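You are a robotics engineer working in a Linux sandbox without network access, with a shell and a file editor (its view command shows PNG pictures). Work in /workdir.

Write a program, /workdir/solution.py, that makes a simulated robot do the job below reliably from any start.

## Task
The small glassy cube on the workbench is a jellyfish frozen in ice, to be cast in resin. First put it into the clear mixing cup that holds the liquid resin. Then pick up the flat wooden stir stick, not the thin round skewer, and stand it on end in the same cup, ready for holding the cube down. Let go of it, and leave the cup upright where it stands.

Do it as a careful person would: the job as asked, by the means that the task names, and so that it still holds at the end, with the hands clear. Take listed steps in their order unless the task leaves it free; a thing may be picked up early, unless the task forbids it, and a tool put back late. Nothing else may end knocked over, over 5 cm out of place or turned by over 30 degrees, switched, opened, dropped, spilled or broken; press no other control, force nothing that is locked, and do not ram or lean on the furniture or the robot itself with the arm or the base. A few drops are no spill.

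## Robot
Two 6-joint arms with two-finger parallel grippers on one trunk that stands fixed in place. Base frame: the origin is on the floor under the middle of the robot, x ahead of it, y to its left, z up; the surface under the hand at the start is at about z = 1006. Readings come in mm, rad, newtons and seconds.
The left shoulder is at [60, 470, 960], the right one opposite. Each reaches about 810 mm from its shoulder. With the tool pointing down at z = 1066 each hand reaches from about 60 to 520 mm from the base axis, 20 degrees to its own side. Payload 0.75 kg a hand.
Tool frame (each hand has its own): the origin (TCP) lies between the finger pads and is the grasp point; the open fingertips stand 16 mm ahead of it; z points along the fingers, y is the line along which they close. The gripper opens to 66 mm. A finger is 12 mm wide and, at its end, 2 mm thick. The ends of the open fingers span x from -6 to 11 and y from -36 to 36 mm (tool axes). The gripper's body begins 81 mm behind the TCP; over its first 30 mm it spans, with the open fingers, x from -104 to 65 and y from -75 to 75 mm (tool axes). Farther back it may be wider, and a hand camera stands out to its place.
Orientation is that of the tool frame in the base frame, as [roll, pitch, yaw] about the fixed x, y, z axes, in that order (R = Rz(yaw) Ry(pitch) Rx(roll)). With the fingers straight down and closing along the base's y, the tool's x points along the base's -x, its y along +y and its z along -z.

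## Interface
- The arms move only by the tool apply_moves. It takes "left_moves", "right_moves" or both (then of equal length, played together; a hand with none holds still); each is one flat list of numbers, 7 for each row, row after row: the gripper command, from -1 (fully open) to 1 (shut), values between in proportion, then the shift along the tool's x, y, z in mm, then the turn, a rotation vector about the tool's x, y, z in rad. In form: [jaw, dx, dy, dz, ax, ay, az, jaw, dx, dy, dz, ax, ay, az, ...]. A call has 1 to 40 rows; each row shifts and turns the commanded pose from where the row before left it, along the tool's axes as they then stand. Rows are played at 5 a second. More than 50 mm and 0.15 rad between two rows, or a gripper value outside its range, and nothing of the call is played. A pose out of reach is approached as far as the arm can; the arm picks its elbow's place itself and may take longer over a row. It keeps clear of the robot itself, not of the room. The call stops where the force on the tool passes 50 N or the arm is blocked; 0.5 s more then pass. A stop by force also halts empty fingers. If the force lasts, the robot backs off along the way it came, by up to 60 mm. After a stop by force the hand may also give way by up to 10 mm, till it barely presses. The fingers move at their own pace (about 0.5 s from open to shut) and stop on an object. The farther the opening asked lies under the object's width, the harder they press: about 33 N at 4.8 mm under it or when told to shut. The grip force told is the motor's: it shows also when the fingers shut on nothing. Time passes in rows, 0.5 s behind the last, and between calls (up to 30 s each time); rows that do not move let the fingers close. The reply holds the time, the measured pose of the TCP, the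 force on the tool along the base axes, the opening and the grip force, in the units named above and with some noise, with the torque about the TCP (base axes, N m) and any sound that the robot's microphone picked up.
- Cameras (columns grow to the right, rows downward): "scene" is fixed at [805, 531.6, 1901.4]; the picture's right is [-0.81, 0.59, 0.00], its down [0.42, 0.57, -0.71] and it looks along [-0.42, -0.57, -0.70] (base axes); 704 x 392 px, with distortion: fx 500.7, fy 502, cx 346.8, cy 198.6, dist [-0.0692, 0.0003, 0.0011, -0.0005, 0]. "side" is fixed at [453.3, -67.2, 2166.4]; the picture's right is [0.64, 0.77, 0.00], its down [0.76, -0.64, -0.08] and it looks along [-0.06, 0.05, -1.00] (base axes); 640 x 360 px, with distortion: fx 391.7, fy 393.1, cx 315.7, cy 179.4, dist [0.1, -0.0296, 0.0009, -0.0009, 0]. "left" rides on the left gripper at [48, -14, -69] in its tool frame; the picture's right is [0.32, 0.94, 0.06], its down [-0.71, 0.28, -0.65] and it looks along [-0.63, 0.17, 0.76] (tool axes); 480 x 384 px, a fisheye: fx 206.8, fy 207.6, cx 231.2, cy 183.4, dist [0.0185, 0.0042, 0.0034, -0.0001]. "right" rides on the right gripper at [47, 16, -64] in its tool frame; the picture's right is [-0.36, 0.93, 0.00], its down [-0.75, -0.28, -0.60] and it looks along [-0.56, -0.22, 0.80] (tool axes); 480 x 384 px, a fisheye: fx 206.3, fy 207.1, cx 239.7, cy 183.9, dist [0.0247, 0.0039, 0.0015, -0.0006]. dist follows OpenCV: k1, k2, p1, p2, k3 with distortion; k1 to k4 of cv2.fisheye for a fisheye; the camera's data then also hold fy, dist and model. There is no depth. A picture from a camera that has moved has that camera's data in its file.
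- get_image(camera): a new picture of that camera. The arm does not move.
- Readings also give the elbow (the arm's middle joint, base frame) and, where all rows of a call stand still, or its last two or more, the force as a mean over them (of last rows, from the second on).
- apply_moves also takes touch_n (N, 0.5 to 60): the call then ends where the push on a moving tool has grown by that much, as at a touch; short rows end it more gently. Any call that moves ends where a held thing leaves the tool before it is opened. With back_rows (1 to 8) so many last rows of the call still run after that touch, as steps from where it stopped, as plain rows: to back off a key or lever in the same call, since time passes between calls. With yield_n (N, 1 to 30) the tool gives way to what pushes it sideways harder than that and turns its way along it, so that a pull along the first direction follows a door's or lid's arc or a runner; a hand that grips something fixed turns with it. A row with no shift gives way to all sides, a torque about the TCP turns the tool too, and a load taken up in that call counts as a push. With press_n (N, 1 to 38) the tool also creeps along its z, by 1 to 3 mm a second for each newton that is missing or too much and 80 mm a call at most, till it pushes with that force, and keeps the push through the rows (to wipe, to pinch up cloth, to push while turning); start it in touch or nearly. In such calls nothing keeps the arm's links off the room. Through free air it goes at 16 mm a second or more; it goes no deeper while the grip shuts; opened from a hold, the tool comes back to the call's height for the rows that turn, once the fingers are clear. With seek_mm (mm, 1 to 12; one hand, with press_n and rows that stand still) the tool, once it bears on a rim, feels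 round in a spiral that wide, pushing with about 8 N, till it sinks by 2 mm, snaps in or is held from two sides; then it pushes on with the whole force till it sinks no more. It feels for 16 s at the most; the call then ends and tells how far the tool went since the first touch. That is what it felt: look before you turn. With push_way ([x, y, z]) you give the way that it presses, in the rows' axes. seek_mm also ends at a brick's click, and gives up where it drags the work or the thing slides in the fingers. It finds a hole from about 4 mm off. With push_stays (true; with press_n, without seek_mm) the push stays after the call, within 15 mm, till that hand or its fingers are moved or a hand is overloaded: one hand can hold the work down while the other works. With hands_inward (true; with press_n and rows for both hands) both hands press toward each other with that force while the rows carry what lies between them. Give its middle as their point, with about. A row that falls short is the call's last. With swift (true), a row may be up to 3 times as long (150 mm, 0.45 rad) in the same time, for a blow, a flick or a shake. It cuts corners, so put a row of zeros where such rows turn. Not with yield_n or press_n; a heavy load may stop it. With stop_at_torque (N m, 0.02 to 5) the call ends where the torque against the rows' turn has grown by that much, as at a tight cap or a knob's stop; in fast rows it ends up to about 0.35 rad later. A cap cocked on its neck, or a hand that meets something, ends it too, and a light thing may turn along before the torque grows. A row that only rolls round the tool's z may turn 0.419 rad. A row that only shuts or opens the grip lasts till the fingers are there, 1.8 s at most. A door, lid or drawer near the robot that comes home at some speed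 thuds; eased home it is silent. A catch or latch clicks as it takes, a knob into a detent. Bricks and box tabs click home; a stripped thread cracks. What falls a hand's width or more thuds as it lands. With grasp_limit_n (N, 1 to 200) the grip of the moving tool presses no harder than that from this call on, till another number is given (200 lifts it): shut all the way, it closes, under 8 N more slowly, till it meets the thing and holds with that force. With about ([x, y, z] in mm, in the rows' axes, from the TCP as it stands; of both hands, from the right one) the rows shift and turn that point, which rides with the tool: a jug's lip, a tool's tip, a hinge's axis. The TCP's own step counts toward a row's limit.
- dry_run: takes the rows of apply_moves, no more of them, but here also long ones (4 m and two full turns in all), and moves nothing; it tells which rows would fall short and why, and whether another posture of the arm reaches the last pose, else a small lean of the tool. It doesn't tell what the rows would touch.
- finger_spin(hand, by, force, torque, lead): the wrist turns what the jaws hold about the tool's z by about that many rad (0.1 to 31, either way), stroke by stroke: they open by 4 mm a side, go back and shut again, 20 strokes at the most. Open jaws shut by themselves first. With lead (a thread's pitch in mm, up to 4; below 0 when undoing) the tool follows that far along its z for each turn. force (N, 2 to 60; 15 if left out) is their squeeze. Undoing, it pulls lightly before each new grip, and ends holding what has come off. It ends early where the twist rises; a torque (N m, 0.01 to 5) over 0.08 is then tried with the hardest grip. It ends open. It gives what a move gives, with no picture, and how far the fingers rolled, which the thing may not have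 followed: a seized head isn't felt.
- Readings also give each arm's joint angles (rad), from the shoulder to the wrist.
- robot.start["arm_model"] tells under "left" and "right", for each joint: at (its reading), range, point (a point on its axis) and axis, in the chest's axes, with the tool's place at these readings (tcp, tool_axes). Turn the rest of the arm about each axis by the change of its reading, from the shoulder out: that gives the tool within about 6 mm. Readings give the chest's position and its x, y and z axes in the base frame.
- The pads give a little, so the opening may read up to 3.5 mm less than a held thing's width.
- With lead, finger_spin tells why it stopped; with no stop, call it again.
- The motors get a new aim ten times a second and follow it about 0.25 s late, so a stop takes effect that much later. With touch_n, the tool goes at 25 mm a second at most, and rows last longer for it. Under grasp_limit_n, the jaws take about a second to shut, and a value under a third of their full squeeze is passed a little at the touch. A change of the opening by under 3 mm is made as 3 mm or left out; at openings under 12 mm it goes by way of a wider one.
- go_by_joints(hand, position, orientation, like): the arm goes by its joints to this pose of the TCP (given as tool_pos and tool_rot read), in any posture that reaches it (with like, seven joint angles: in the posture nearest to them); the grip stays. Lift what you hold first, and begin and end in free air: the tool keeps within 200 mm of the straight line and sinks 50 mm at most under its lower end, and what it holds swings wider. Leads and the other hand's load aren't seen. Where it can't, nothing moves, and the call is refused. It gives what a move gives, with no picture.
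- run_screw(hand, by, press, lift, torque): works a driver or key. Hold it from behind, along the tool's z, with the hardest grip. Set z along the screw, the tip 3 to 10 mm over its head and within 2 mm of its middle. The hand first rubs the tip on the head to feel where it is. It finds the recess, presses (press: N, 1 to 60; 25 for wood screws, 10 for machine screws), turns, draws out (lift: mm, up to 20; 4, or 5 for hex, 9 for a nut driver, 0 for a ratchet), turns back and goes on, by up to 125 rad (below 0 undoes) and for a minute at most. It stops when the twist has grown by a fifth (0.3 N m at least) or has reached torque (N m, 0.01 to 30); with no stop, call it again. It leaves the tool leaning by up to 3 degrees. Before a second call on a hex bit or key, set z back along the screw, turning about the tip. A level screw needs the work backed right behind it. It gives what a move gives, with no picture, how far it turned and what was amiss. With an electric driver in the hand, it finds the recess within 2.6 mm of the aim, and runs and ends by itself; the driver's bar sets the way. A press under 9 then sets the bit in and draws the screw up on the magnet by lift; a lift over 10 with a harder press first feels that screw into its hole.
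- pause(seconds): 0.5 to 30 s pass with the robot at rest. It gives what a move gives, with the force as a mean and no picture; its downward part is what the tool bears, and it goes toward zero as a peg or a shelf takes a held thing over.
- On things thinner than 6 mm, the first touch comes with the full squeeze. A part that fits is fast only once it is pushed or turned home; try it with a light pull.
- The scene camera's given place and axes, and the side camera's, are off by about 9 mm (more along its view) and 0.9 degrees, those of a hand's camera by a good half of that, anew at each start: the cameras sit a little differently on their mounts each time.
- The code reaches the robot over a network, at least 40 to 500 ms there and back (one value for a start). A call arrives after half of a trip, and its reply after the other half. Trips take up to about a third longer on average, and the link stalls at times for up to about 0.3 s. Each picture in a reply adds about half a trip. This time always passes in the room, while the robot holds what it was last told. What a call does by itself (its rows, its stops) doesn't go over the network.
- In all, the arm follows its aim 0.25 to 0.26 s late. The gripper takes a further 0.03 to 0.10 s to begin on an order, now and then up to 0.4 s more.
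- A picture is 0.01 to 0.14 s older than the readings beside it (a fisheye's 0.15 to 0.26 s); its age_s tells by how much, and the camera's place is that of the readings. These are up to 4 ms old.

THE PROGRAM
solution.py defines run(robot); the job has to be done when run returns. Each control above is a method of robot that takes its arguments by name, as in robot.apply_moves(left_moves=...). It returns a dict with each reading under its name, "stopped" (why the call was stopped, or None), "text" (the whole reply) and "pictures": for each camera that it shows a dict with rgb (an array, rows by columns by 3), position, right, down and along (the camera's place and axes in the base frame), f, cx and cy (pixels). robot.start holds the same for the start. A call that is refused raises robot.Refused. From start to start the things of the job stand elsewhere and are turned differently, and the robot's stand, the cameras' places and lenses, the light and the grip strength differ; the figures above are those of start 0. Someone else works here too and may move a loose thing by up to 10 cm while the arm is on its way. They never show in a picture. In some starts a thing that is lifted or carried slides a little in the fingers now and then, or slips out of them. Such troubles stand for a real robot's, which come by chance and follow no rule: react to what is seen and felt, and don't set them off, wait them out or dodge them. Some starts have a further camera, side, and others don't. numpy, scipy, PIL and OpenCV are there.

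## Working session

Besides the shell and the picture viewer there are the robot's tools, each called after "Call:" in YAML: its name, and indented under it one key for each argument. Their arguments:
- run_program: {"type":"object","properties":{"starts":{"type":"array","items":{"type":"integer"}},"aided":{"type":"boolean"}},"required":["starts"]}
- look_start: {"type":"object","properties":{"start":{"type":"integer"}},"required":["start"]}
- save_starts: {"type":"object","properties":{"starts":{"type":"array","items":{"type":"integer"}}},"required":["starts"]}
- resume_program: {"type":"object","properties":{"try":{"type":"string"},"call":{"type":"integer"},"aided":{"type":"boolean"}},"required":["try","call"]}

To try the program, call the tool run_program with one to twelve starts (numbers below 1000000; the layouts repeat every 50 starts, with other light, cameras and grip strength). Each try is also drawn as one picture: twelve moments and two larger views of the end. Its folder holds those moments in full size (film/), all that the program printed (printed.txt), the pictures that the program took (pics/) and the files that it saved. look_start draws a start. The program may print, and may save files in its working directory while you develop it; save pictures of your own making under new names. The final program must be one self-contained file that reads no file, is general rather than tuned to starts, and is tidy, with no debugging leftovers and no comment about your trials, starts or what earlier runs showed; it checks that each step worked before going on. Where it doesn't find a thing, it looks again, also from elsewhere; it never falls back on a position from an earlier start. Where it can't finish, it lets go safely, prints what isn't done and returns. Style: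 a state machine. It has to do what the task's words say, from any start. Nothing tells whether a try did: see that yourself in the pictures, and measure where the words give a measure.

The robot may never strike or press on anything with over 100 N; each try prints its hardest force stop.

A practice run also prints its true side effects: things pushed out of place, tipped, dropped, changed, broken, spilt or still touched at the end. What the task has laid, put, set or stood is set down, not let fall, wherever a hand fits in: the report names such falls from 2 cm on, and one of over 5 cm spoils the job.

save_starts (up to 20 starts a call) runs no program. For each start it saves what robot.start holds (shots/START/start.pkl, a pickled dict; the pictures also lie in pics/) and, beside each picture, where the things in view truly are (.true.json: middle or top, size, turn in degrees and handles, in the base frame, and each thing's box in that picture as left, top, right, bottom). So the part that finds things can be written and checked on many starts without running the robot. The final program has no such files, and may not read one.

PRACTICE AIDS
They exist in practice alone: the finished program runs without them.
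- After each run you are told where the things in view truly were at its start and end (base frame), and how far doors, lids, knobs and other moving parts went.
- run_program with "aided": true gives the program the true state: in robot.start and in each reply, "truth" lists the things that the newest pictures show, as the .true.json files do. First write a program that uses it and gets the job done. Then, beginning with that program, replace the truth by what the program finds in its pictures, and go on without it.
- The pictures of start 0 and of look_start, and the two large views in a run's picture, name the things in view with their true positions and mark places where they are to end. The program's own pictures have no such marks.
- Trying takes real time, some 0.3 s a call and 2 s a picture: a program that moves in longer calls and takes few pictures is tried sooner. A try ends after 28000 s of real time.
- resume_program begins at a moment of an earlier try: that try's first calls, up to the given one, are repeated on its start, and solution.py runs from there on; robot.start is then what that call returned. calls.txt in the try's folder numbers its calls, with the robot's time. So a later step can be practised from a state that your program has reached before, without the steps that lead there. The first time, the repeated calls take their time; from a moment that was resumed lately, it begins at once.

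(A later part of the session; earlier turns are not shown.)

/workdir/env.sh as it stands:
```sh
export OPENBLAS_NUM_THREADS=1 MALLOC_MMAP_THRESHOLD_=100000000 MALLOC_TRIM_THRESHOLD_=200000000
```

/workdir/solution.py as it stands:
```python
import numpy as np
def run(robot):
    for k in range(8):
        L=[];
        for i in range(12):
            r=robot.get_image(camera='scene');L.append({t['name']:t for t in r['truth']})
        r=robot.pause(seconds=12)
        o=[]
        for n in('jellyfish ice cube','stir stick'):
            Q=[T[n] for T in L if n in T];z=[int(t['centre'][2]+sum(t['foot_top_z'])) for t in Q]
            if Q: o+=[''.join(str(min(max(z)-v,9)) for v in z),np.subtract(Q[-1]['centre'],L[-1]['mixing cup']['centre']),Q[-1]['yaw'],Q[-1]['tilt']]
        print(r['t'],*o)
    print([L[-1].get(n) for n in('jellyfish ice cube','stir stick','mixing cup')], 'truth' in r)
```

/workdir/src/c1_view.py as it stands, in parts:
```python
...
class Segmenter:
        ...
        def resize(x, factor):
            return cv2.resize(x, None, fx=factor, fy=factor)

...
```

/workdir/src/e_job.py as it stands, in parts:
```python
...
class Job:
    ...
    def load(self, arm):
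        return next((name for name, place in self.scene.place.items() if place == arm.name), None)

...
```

View /tmp/z.png

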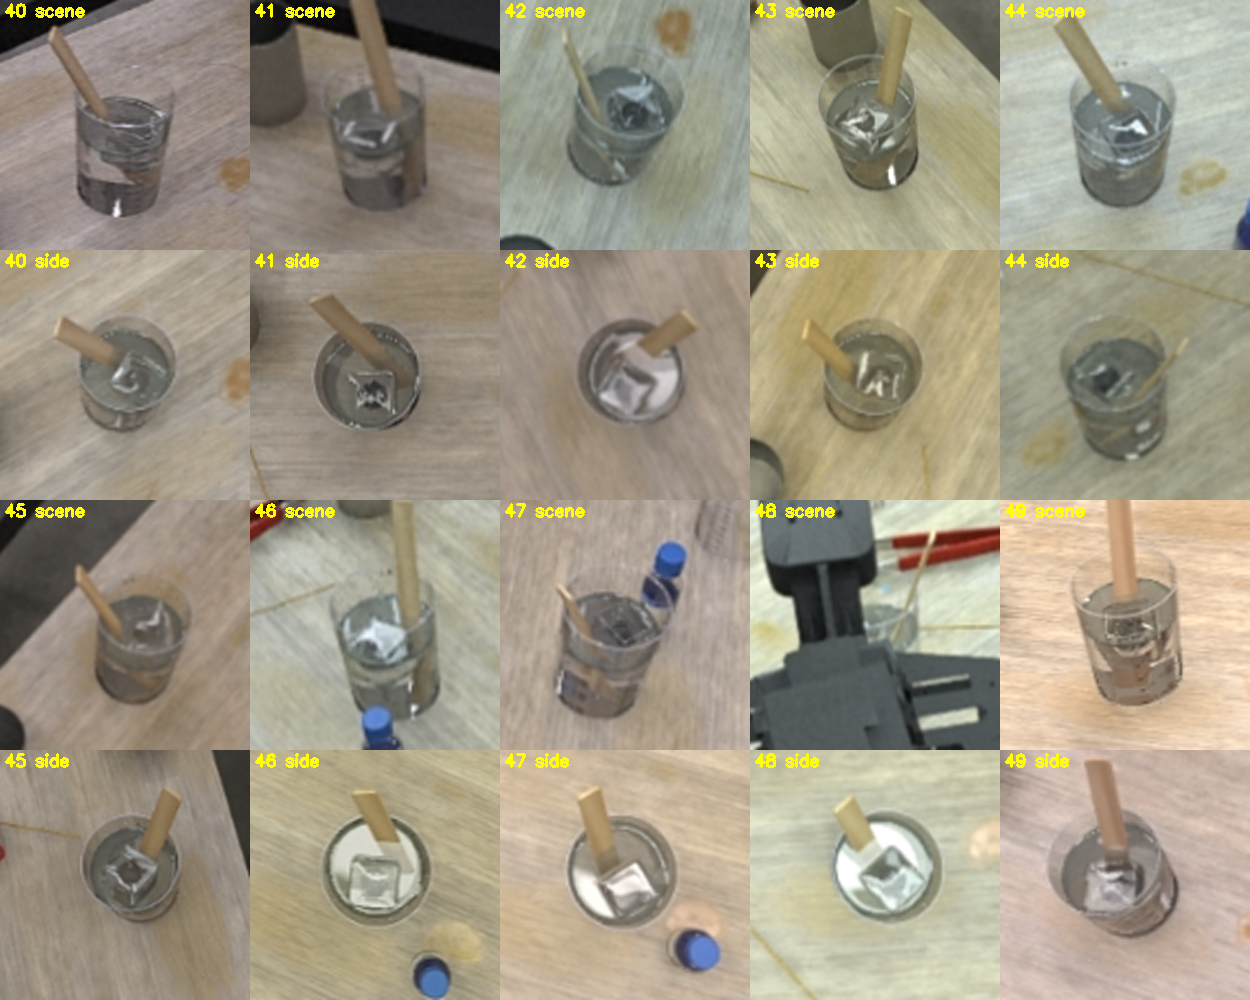

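View /workdir/runs/049_start48/film.png

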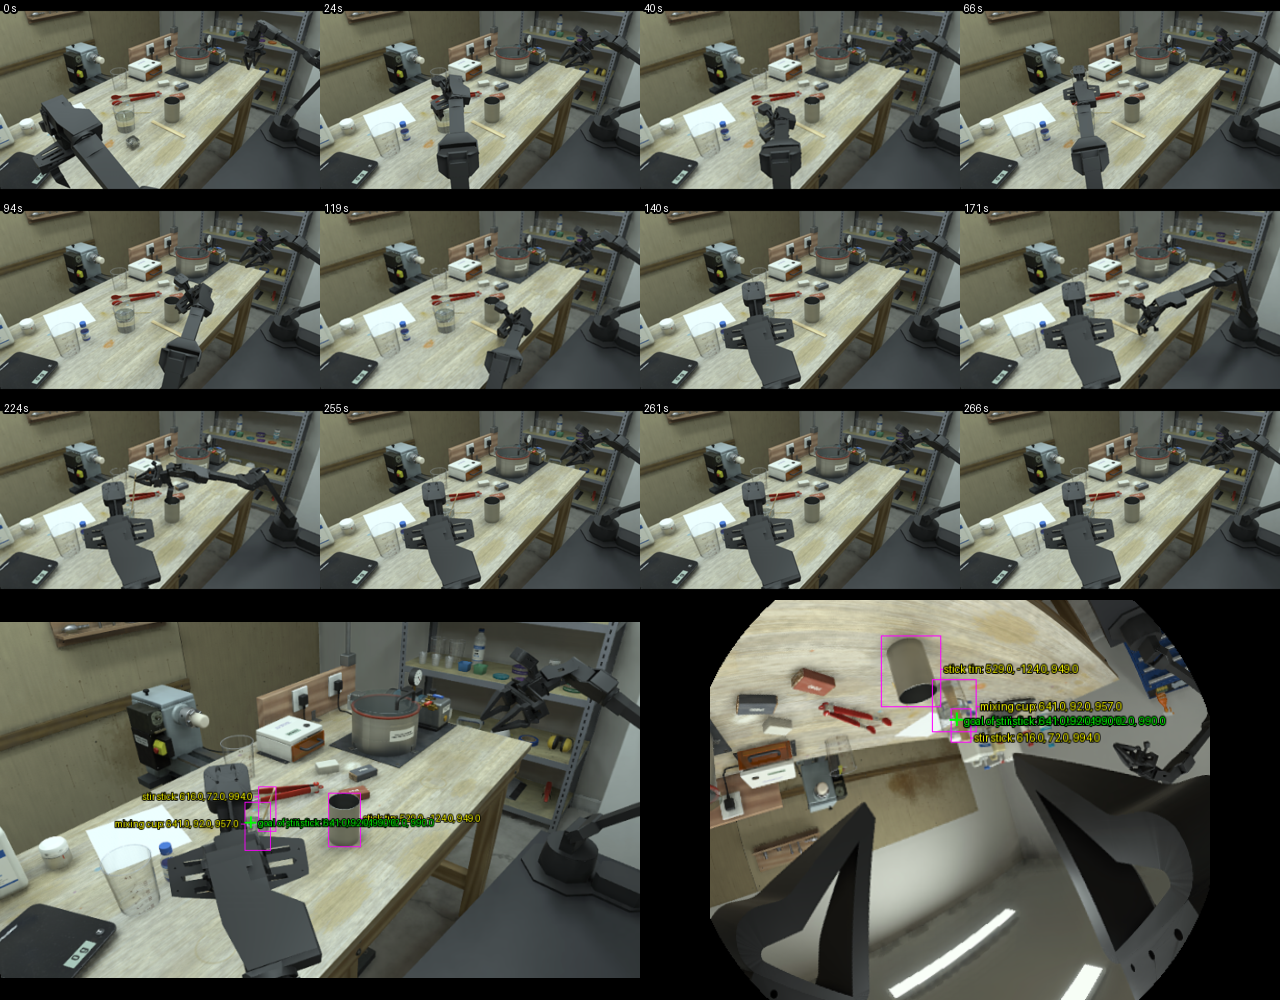

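View /workdir/runs/049_start49/film.png

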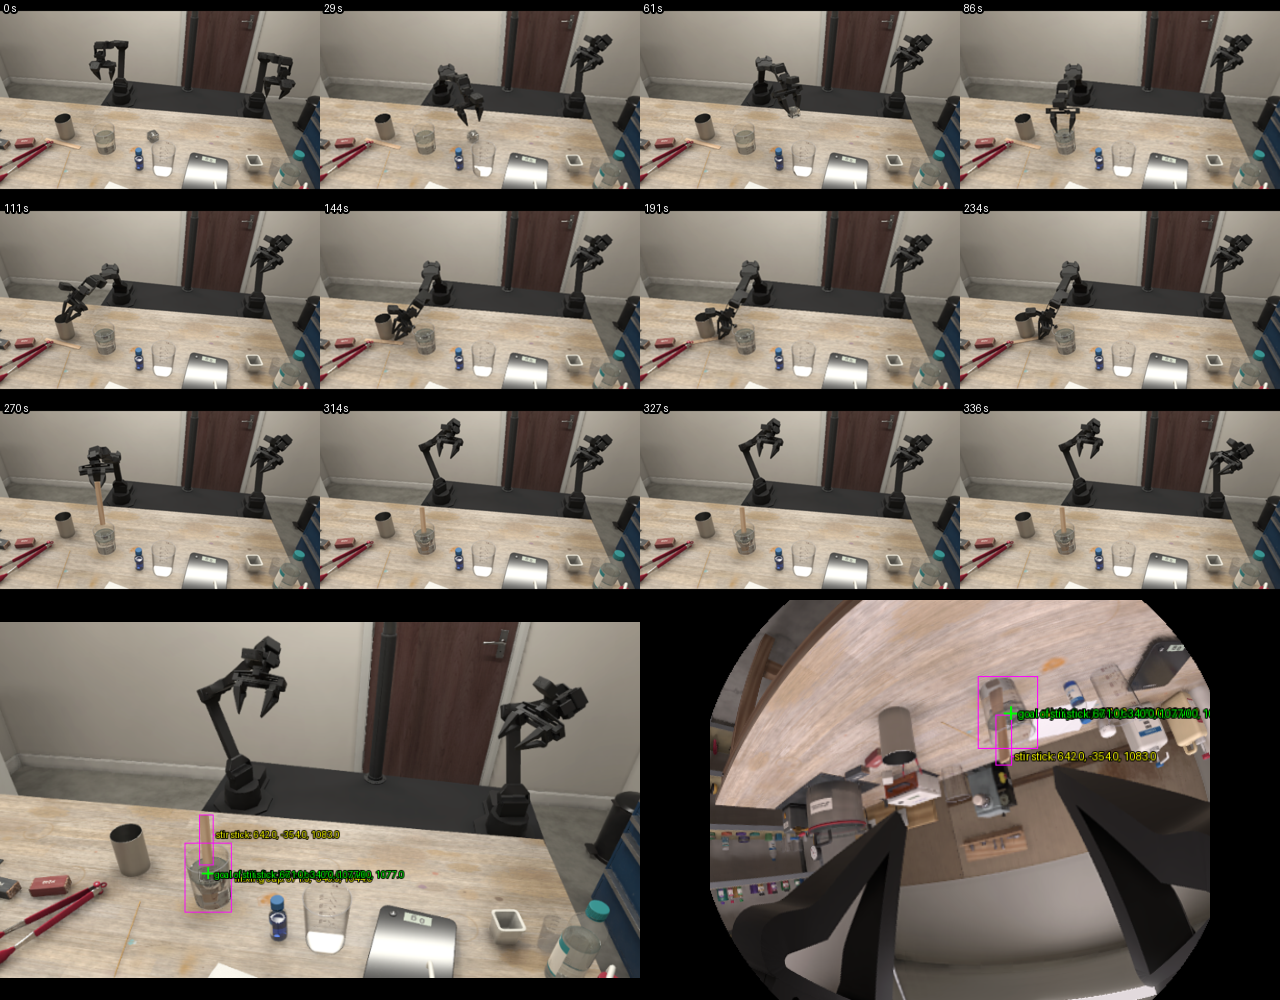

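```bash
cd /workdir && cmp solution.py runs/049_start48/solution.py && echo same-file; awk '{print substr($0,1,190)}' runs/049_start48/calls.txt | grep -v get_image | sed -n 38,62p; echo; for k in 40 41 42 43 44 45 46 47 48 49; do echo -n "$k: "; grep -ci "thud\|left the tool\|slip" runs/049_start$k/calls.txt; done; grep -n "open(\|truth\|pickle\|np.load\|import " solution.py | awk '{print substr($0,1,120)}'
```

```text
same-file
70 75.8 s apply_moves
71 77.2 s apply_moves
72 78.1 s apply_moves
73 78.9 s apply_moves
74 79.6 s apply_moves
75 80.4 s apply_moves
76 81.2 s apply_moves
77 82.5 s apply_moves
78 83.9 s apply_moves
79 85.3 s apply_moves
80 86.3 s apply_moves
81 87.3 s pause
86 92.2 s apply_moves
87 93.1 s apply_moves
88 94.2 s pause
93 98.2 s apply_moves
94 99.3 s pause
99 102.9 s apply_moves
100 103.8 s apply_moves
101 105.3 s apply_moves
102 106.4 s pause
107 110.0 s apply_moves
108 110.9 s apply_moves
109 111.7 s apply_moves
110 112.5 s apply_moves

40: 0
41: 0
42: 0
43: 0
44: 0
45: 0
46: 0
47: 0
48: 0
49: 0
8:import base64
9:import copy
10:import enum
11:import io
12:import itertools
13:import zlib
14:from collections import namedtuple
16:import cv2
17:import numpy as np
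18:from scipy import linalg, ndimage
19:from scipy.spatial.transform import Rotation
```

```bash
cd /workdir && sed -n 1,45p solution.py | cut -c1-130; n=0; m=0; for d in runs/04[89]_*; do m=$((m+1)); ls $d/pics | grep -q side && n=$((n+1)); done; echo "with side camera: $n of $m"; ls runs/049_start48/pics | grep png | sed -n 95,150p | tr '\n' ' '
```

```text
"""Put the ice cube into the cup of resin, then stand the stir stick in the same cup.

A small segmentation network outlines the things in each picture. A Kalman filter fits
their shapes, the bench's height and the errors of the cameras and hands to these
outlines. A state machine (class Job) plans, moves and checks each step with that estimate.
Lengths are in mm, angles in rad, and poses are 4 x 4 matrices in the base frame.
"""
import base64
import copy
import enum
import io
import itertools
import zlib
from collections import namedtuple

import cv2
import numpy as np
from scipy import linalg, ndimage
from scipy.spatial.transform import Rotation

UP = np.array([0.0, 0.0, 1.0])
FULL_OPENING = 66.0
PAD_GIVE = 1.3                               # by how much less than its width a held thing reads
FRICTION = 11.0                              # N; the joints' friction reads as less than this
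FINGERTIP = np.array([4.3, 0.0, 16.0])       # middle of the fingers' ends, tool frame
FINGERTIP_EDGE = np.array([9.2, 0.0, 16.0])  # their edge on the side of the hand camera


class StepFailed(Exception):
    """A step did not work out; the state machine looks again and starts it anew."""


def cheapest(options):
    """Of tuples that begin with a cost, the one with the least; None if there are none."""
    return min(options, key=lambda option: option[0], default=None)


# ---------------------------------------------------------------- geometry

def unit(v):
    return v / np.maximum(np.linalg.norm(v, axis=-1, keepdims=True), 1e-9)


def heading_of(v):
    return np.arctan2(v[1], v[0])
with side camera: 22 of 22
261_scene.png 262_side.png 264_scene.png 265_side.png 267_scene.png 268_side.png 270_scene.png 271_side.png 273_scene.png 274_side.png 275_left.png 276_right.png 
```

```bash
cd /workdir && sed -n 103,150p runs/049_start48/calls.txt | tr '\n' ';'; echo; ls runs/049_start48/pics | grep png | tr '\n' ' '; echo; grep -n "the stick is not in the fingers\|is not in the fingers" -B22 src/e_job.py | sed -n 1,70p; n=0; m=0; for d in runs/*_start*; do [ -d $d/pics ] || continue; m=$((m+1)); ls $d/pics | grep -q side || n=$((n+1)); done; echo "runs without side pictures: $n of $m"
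```

```text
103 106.5 s get_image;104 106.6 s get_image;105 106.7 s get_image;106 106.9 s get_image;107 110.0 s apply_moves;108 110.9 s apply_moves;109 111.7 s apply_moves;110 112.5 s apply_moves;111 113.4 s apply_moves;112 114.2 s apply_moves;113 115.0 s apply_moves;114 115.8 s apply_moves;115 116.6 s apply_moves;116 117.4 s apply_moves;117 118.2 s apply_moves;118 119.0 s apply_moves;119 119.8 s apply_moves;120 120.9 s pause;121 121.0 s get_image;122 121.1 s get_image;123 121.2 s get_image;124 121.4 s get_image;125 125.8 s apply_moves;126 126.6 s apply_moves;127 127.4 s apply_moves;128 128.2 s apply_moves;129 129.0 s apply_moves;130 130.0 s pause;131 131.0 s apply_moves;132 135.1 s apply_moves;133 139.3 s apply_moves;134 140.4 s pause;135 140.5 s get_image;136 140.6 s get_image;137 140.8 s get_image;138 140.9 s get_image;139 146.5 s apply_moves;140 147.4 s apply_moves;141 148.5 s pause;142 148.6 s get_image;143 148.7 s get_image;144 148.8 s get_image;145 148.9 s get_image;146 152.3 s apply_moves;147 153.4 s pause;148 153.5 s get_image;149 153.6 s get_image;150 153.8 s get_image;
000_left.png 000_right.png 000_scene.png 000_side.png 008_scene.png 009_side.png 010_left.png 011_right.png 018_scene.png 019_side.png 020_right.png 021_left.png 025_scene.png 026_side.png 027_right.png 028_left.png 031_scene.png 032_side.png 033_right.png 034_left.png 040_scene.png 041_side.png 042_right.png 043_left.png 056_scene.png 057_side.png 058_right.png 059_left.png 062_scene.png 063_side.png 064_right.png 065_left.png 068_scene.png 069_side.png 070_right.png 071_left.png 093_scene.png 094_side.png 095_right.png 096_left.png 101_scene.png 102_side.png 103_right.png 104_left.png 108_scene.png 109_side.png 110_right.png 111_left.png 117_scene.png 118_side.png 119_right.png 120_left.png 137_scene.png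 138_side.png 139_right.png 140_left.png 153_scene.png 154_side.png 155_right.png 156_left.png 161_scene.png 162_side.png 163_left.png 164_right.png 167_scene.png 168_side.png 169_left.png 170_right.png 179_scene.png 180_side.png 181_left.png 182_right.png 199_scene.png 200_side.png 201_left.png 202_right.png 213_scene.png 214_side.png 215_left.png 216_right.png 219_scene.png 220_side.png 221_left.png 222_right.png 226_scene.png 227_side.png 228_left.png 229_right.png 252_scene.png 253_side.png 255_scene.png 256_side.png 258_scene.png 259_side.png 261_scene.png 262_side.png 264_scene.png 265_side.png 267_scene.png 268_side.png 270_scene.png 271_side.png 273_scene.png 274_side.png 275_left.png 276_right.png 
87-        cameras = sorted(self.cameras, key=lambda name: (name in self.arms, name == self.arm.name))
88-        pictures = {name: self.picture(name) for name in cameras}
89-        return self.scene.observe([View(name, picture, self.segmenter.masks(picture["rgb"]))
90-                                   for name, picture in pictures.items()])
91-
92-    def look_at(self, name):
93-        if name not in self.look() or self.scene.place[name] != "bench" or not self.scene.place["cup"]:
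94-            raise StepFailed(f"the {name} or the cup is no longer where it was")
95-
96-    def all_found(self):
97-        return self.scene.place["cup"] and self.scene.place[self.thing]
98-
99-    def load(self, arm):
100-        return next((name for name, place in self.scene.place.items() if place == arm.name), None)
101-
102-    def holding(self):
103-        """Whether the shut fingers stand about as far apart as their load is wide."""
104-        name = self.load(self.arm)
105-        return name and 0.65 < (self.arm.opening + PAD_GIVE) / self.scene.size(name)[1] < 1.5
106-
107-    def check_hold(self):
108-        if not self.holding():
109:            raise StepFailed(f"the {self.thing} is not in the fingers")
runs without side pictures: 2 of 263
```

```bash
cd /workdir && . ./env.sh && grep -n "def grip" -A32 src/e_job.py | head -60; python - <<'E'
import cv2, json, numpy as np
R='runs/049_start48/pics/'
def crop(n):
    j=json.load(open(R+n+'.json')); im=cv2.imread(R+n+'.png')
    d=np.array([470,-47,893])-np.array(j['position'])
    x=d@np.array(j['right'])/(d@np.array(j['along'])); y=d@np.array(j['down'])/(d@np.array(j['along']))
    r=int(j['f']*170/np.linalg.norm(d))
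    c=cv2.resize(cv2.getRectSubPix(im,(2*r,2*r),(float(j['cx']+j['f']*x),float(j['cy']+j['f']*y))),(320,320),interpolation=cv2.INTER_CUBIC)
    cv2.putText(c,n,(4,16),0,.55,(0,255,255),2); return c
top=np.hstack([crop(n) for n in ('000_side','138_side','154_side')])
bot=np.hstack([cv2.imread(R+n+'.png') for n in ('120_left','140_left')])
cv2.imwrite('/tmp/z.png',np.vstack([top,bot]))
E
```

```text
250:    def grip(self):
251-        """Put the fingers round the thing, see that it lies squarely between them, and shut them."""
252-        arm, (sideways, askew) = self.arm, self.GRIP_TOLERANCES[self.thing]
253-        for _ in range(3):
254-            arm.settle(shifted(self.grasp.pose, self.HOVER_HEIGHTS[self.thing][-1] * UP), sideways / 2, 14)
255-            self.lower(self.grasp.pose)
256-            if not self.refine_grasp():
257-                return State.CHOOSE
258-            miss = np.linalg.solve(self.grasp.pose, arm.pose)
259-            skew = np.cross(self.grasp.pose[:3, 1], arm.pose[:3, 1])[2]
260-            if abs(transform(miss, FINGERTIP)[1]) < sideways and abs(skew) < askew:
261-                break
262-        self.scene.grip(self.thing, arm)
263-        arm.shut()
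264-        self.check_hold()
265-        return State.LIFT
266-
267-    def lift(self):
268-        """Take the thing up, and see how it lies in the fingers."""
269-        self.arm.lift_off()
270-        self.rise(self.arm)
271-        self.check_hold()
272-        self.look()
273-        return State.CARRY if self.scene.place["cup"] and self.plan_delivery() else State.SET_DOWN
274-
275-    def carry(self):
276-        """Bring the thing over the cup, looking on the way and there, as either may have shifted."""
277-        arm = self.arm
278-        self.travel(arm, self.planner.view_of_cup(arm, self.delivery.poses[0], self.points(arm)))
279-        for attempt in range(4):
280-            self.check_hold()
281-            if "cup" not in self.look():
282-                raise StepFailed("the cup does not show")
```

View /tmp/z.png

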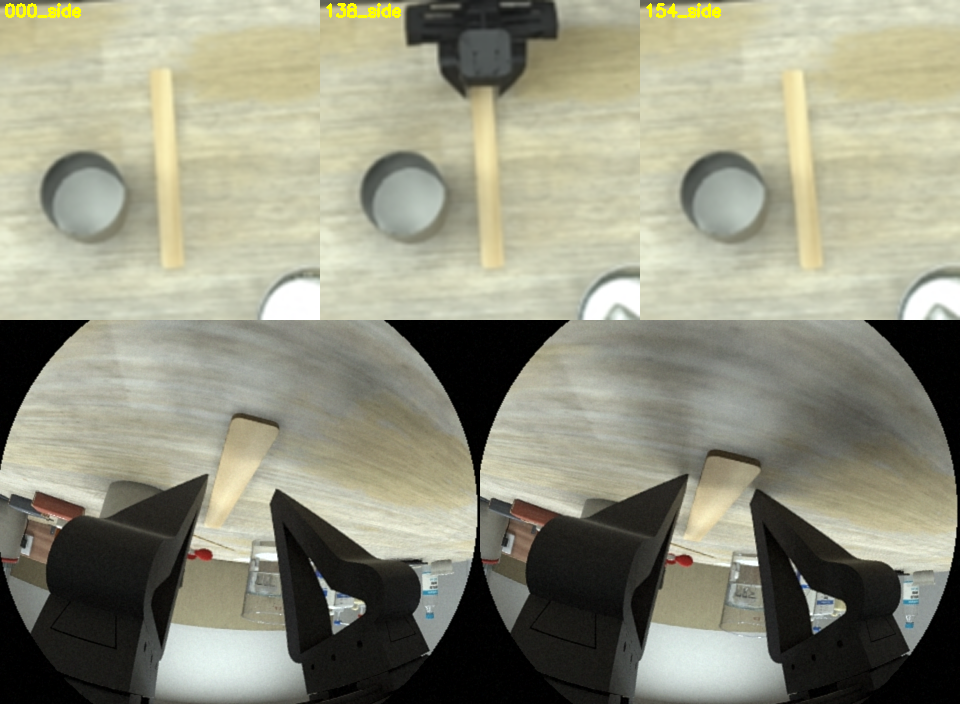

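```bash
cd /workdir && grep -v "^Done" runs/04[89]_*/printed.txt; echo "---"; cat runs/04[89]_*/printed.txt | sort | uniq -c; for d in runs/04[89]_*; do cmp -s solution.py $d/solution.py || echo "differs: $d"; done; for d in runs/04[89]_*; do tail -1 $d/calls.txt | awk '{printf "%s ", $2}'; done
```

```text
runs/049_start48/printed.txt:GRIP failed: the stick is not in the fingers
---
     22 Done: put the cube into the cup
     22 Done: stand the stir stick in the cup
      1 GRIP failed: the stick is not in the fingers
281.8 284.0 218.5 299.0 188.3 283.9 215.9 227.6 232.4 345.2 313.9 298.7 212.4 226.0 304.8 226.6 237.2 275.1 257.0 239.5 265.5 335.8 
```

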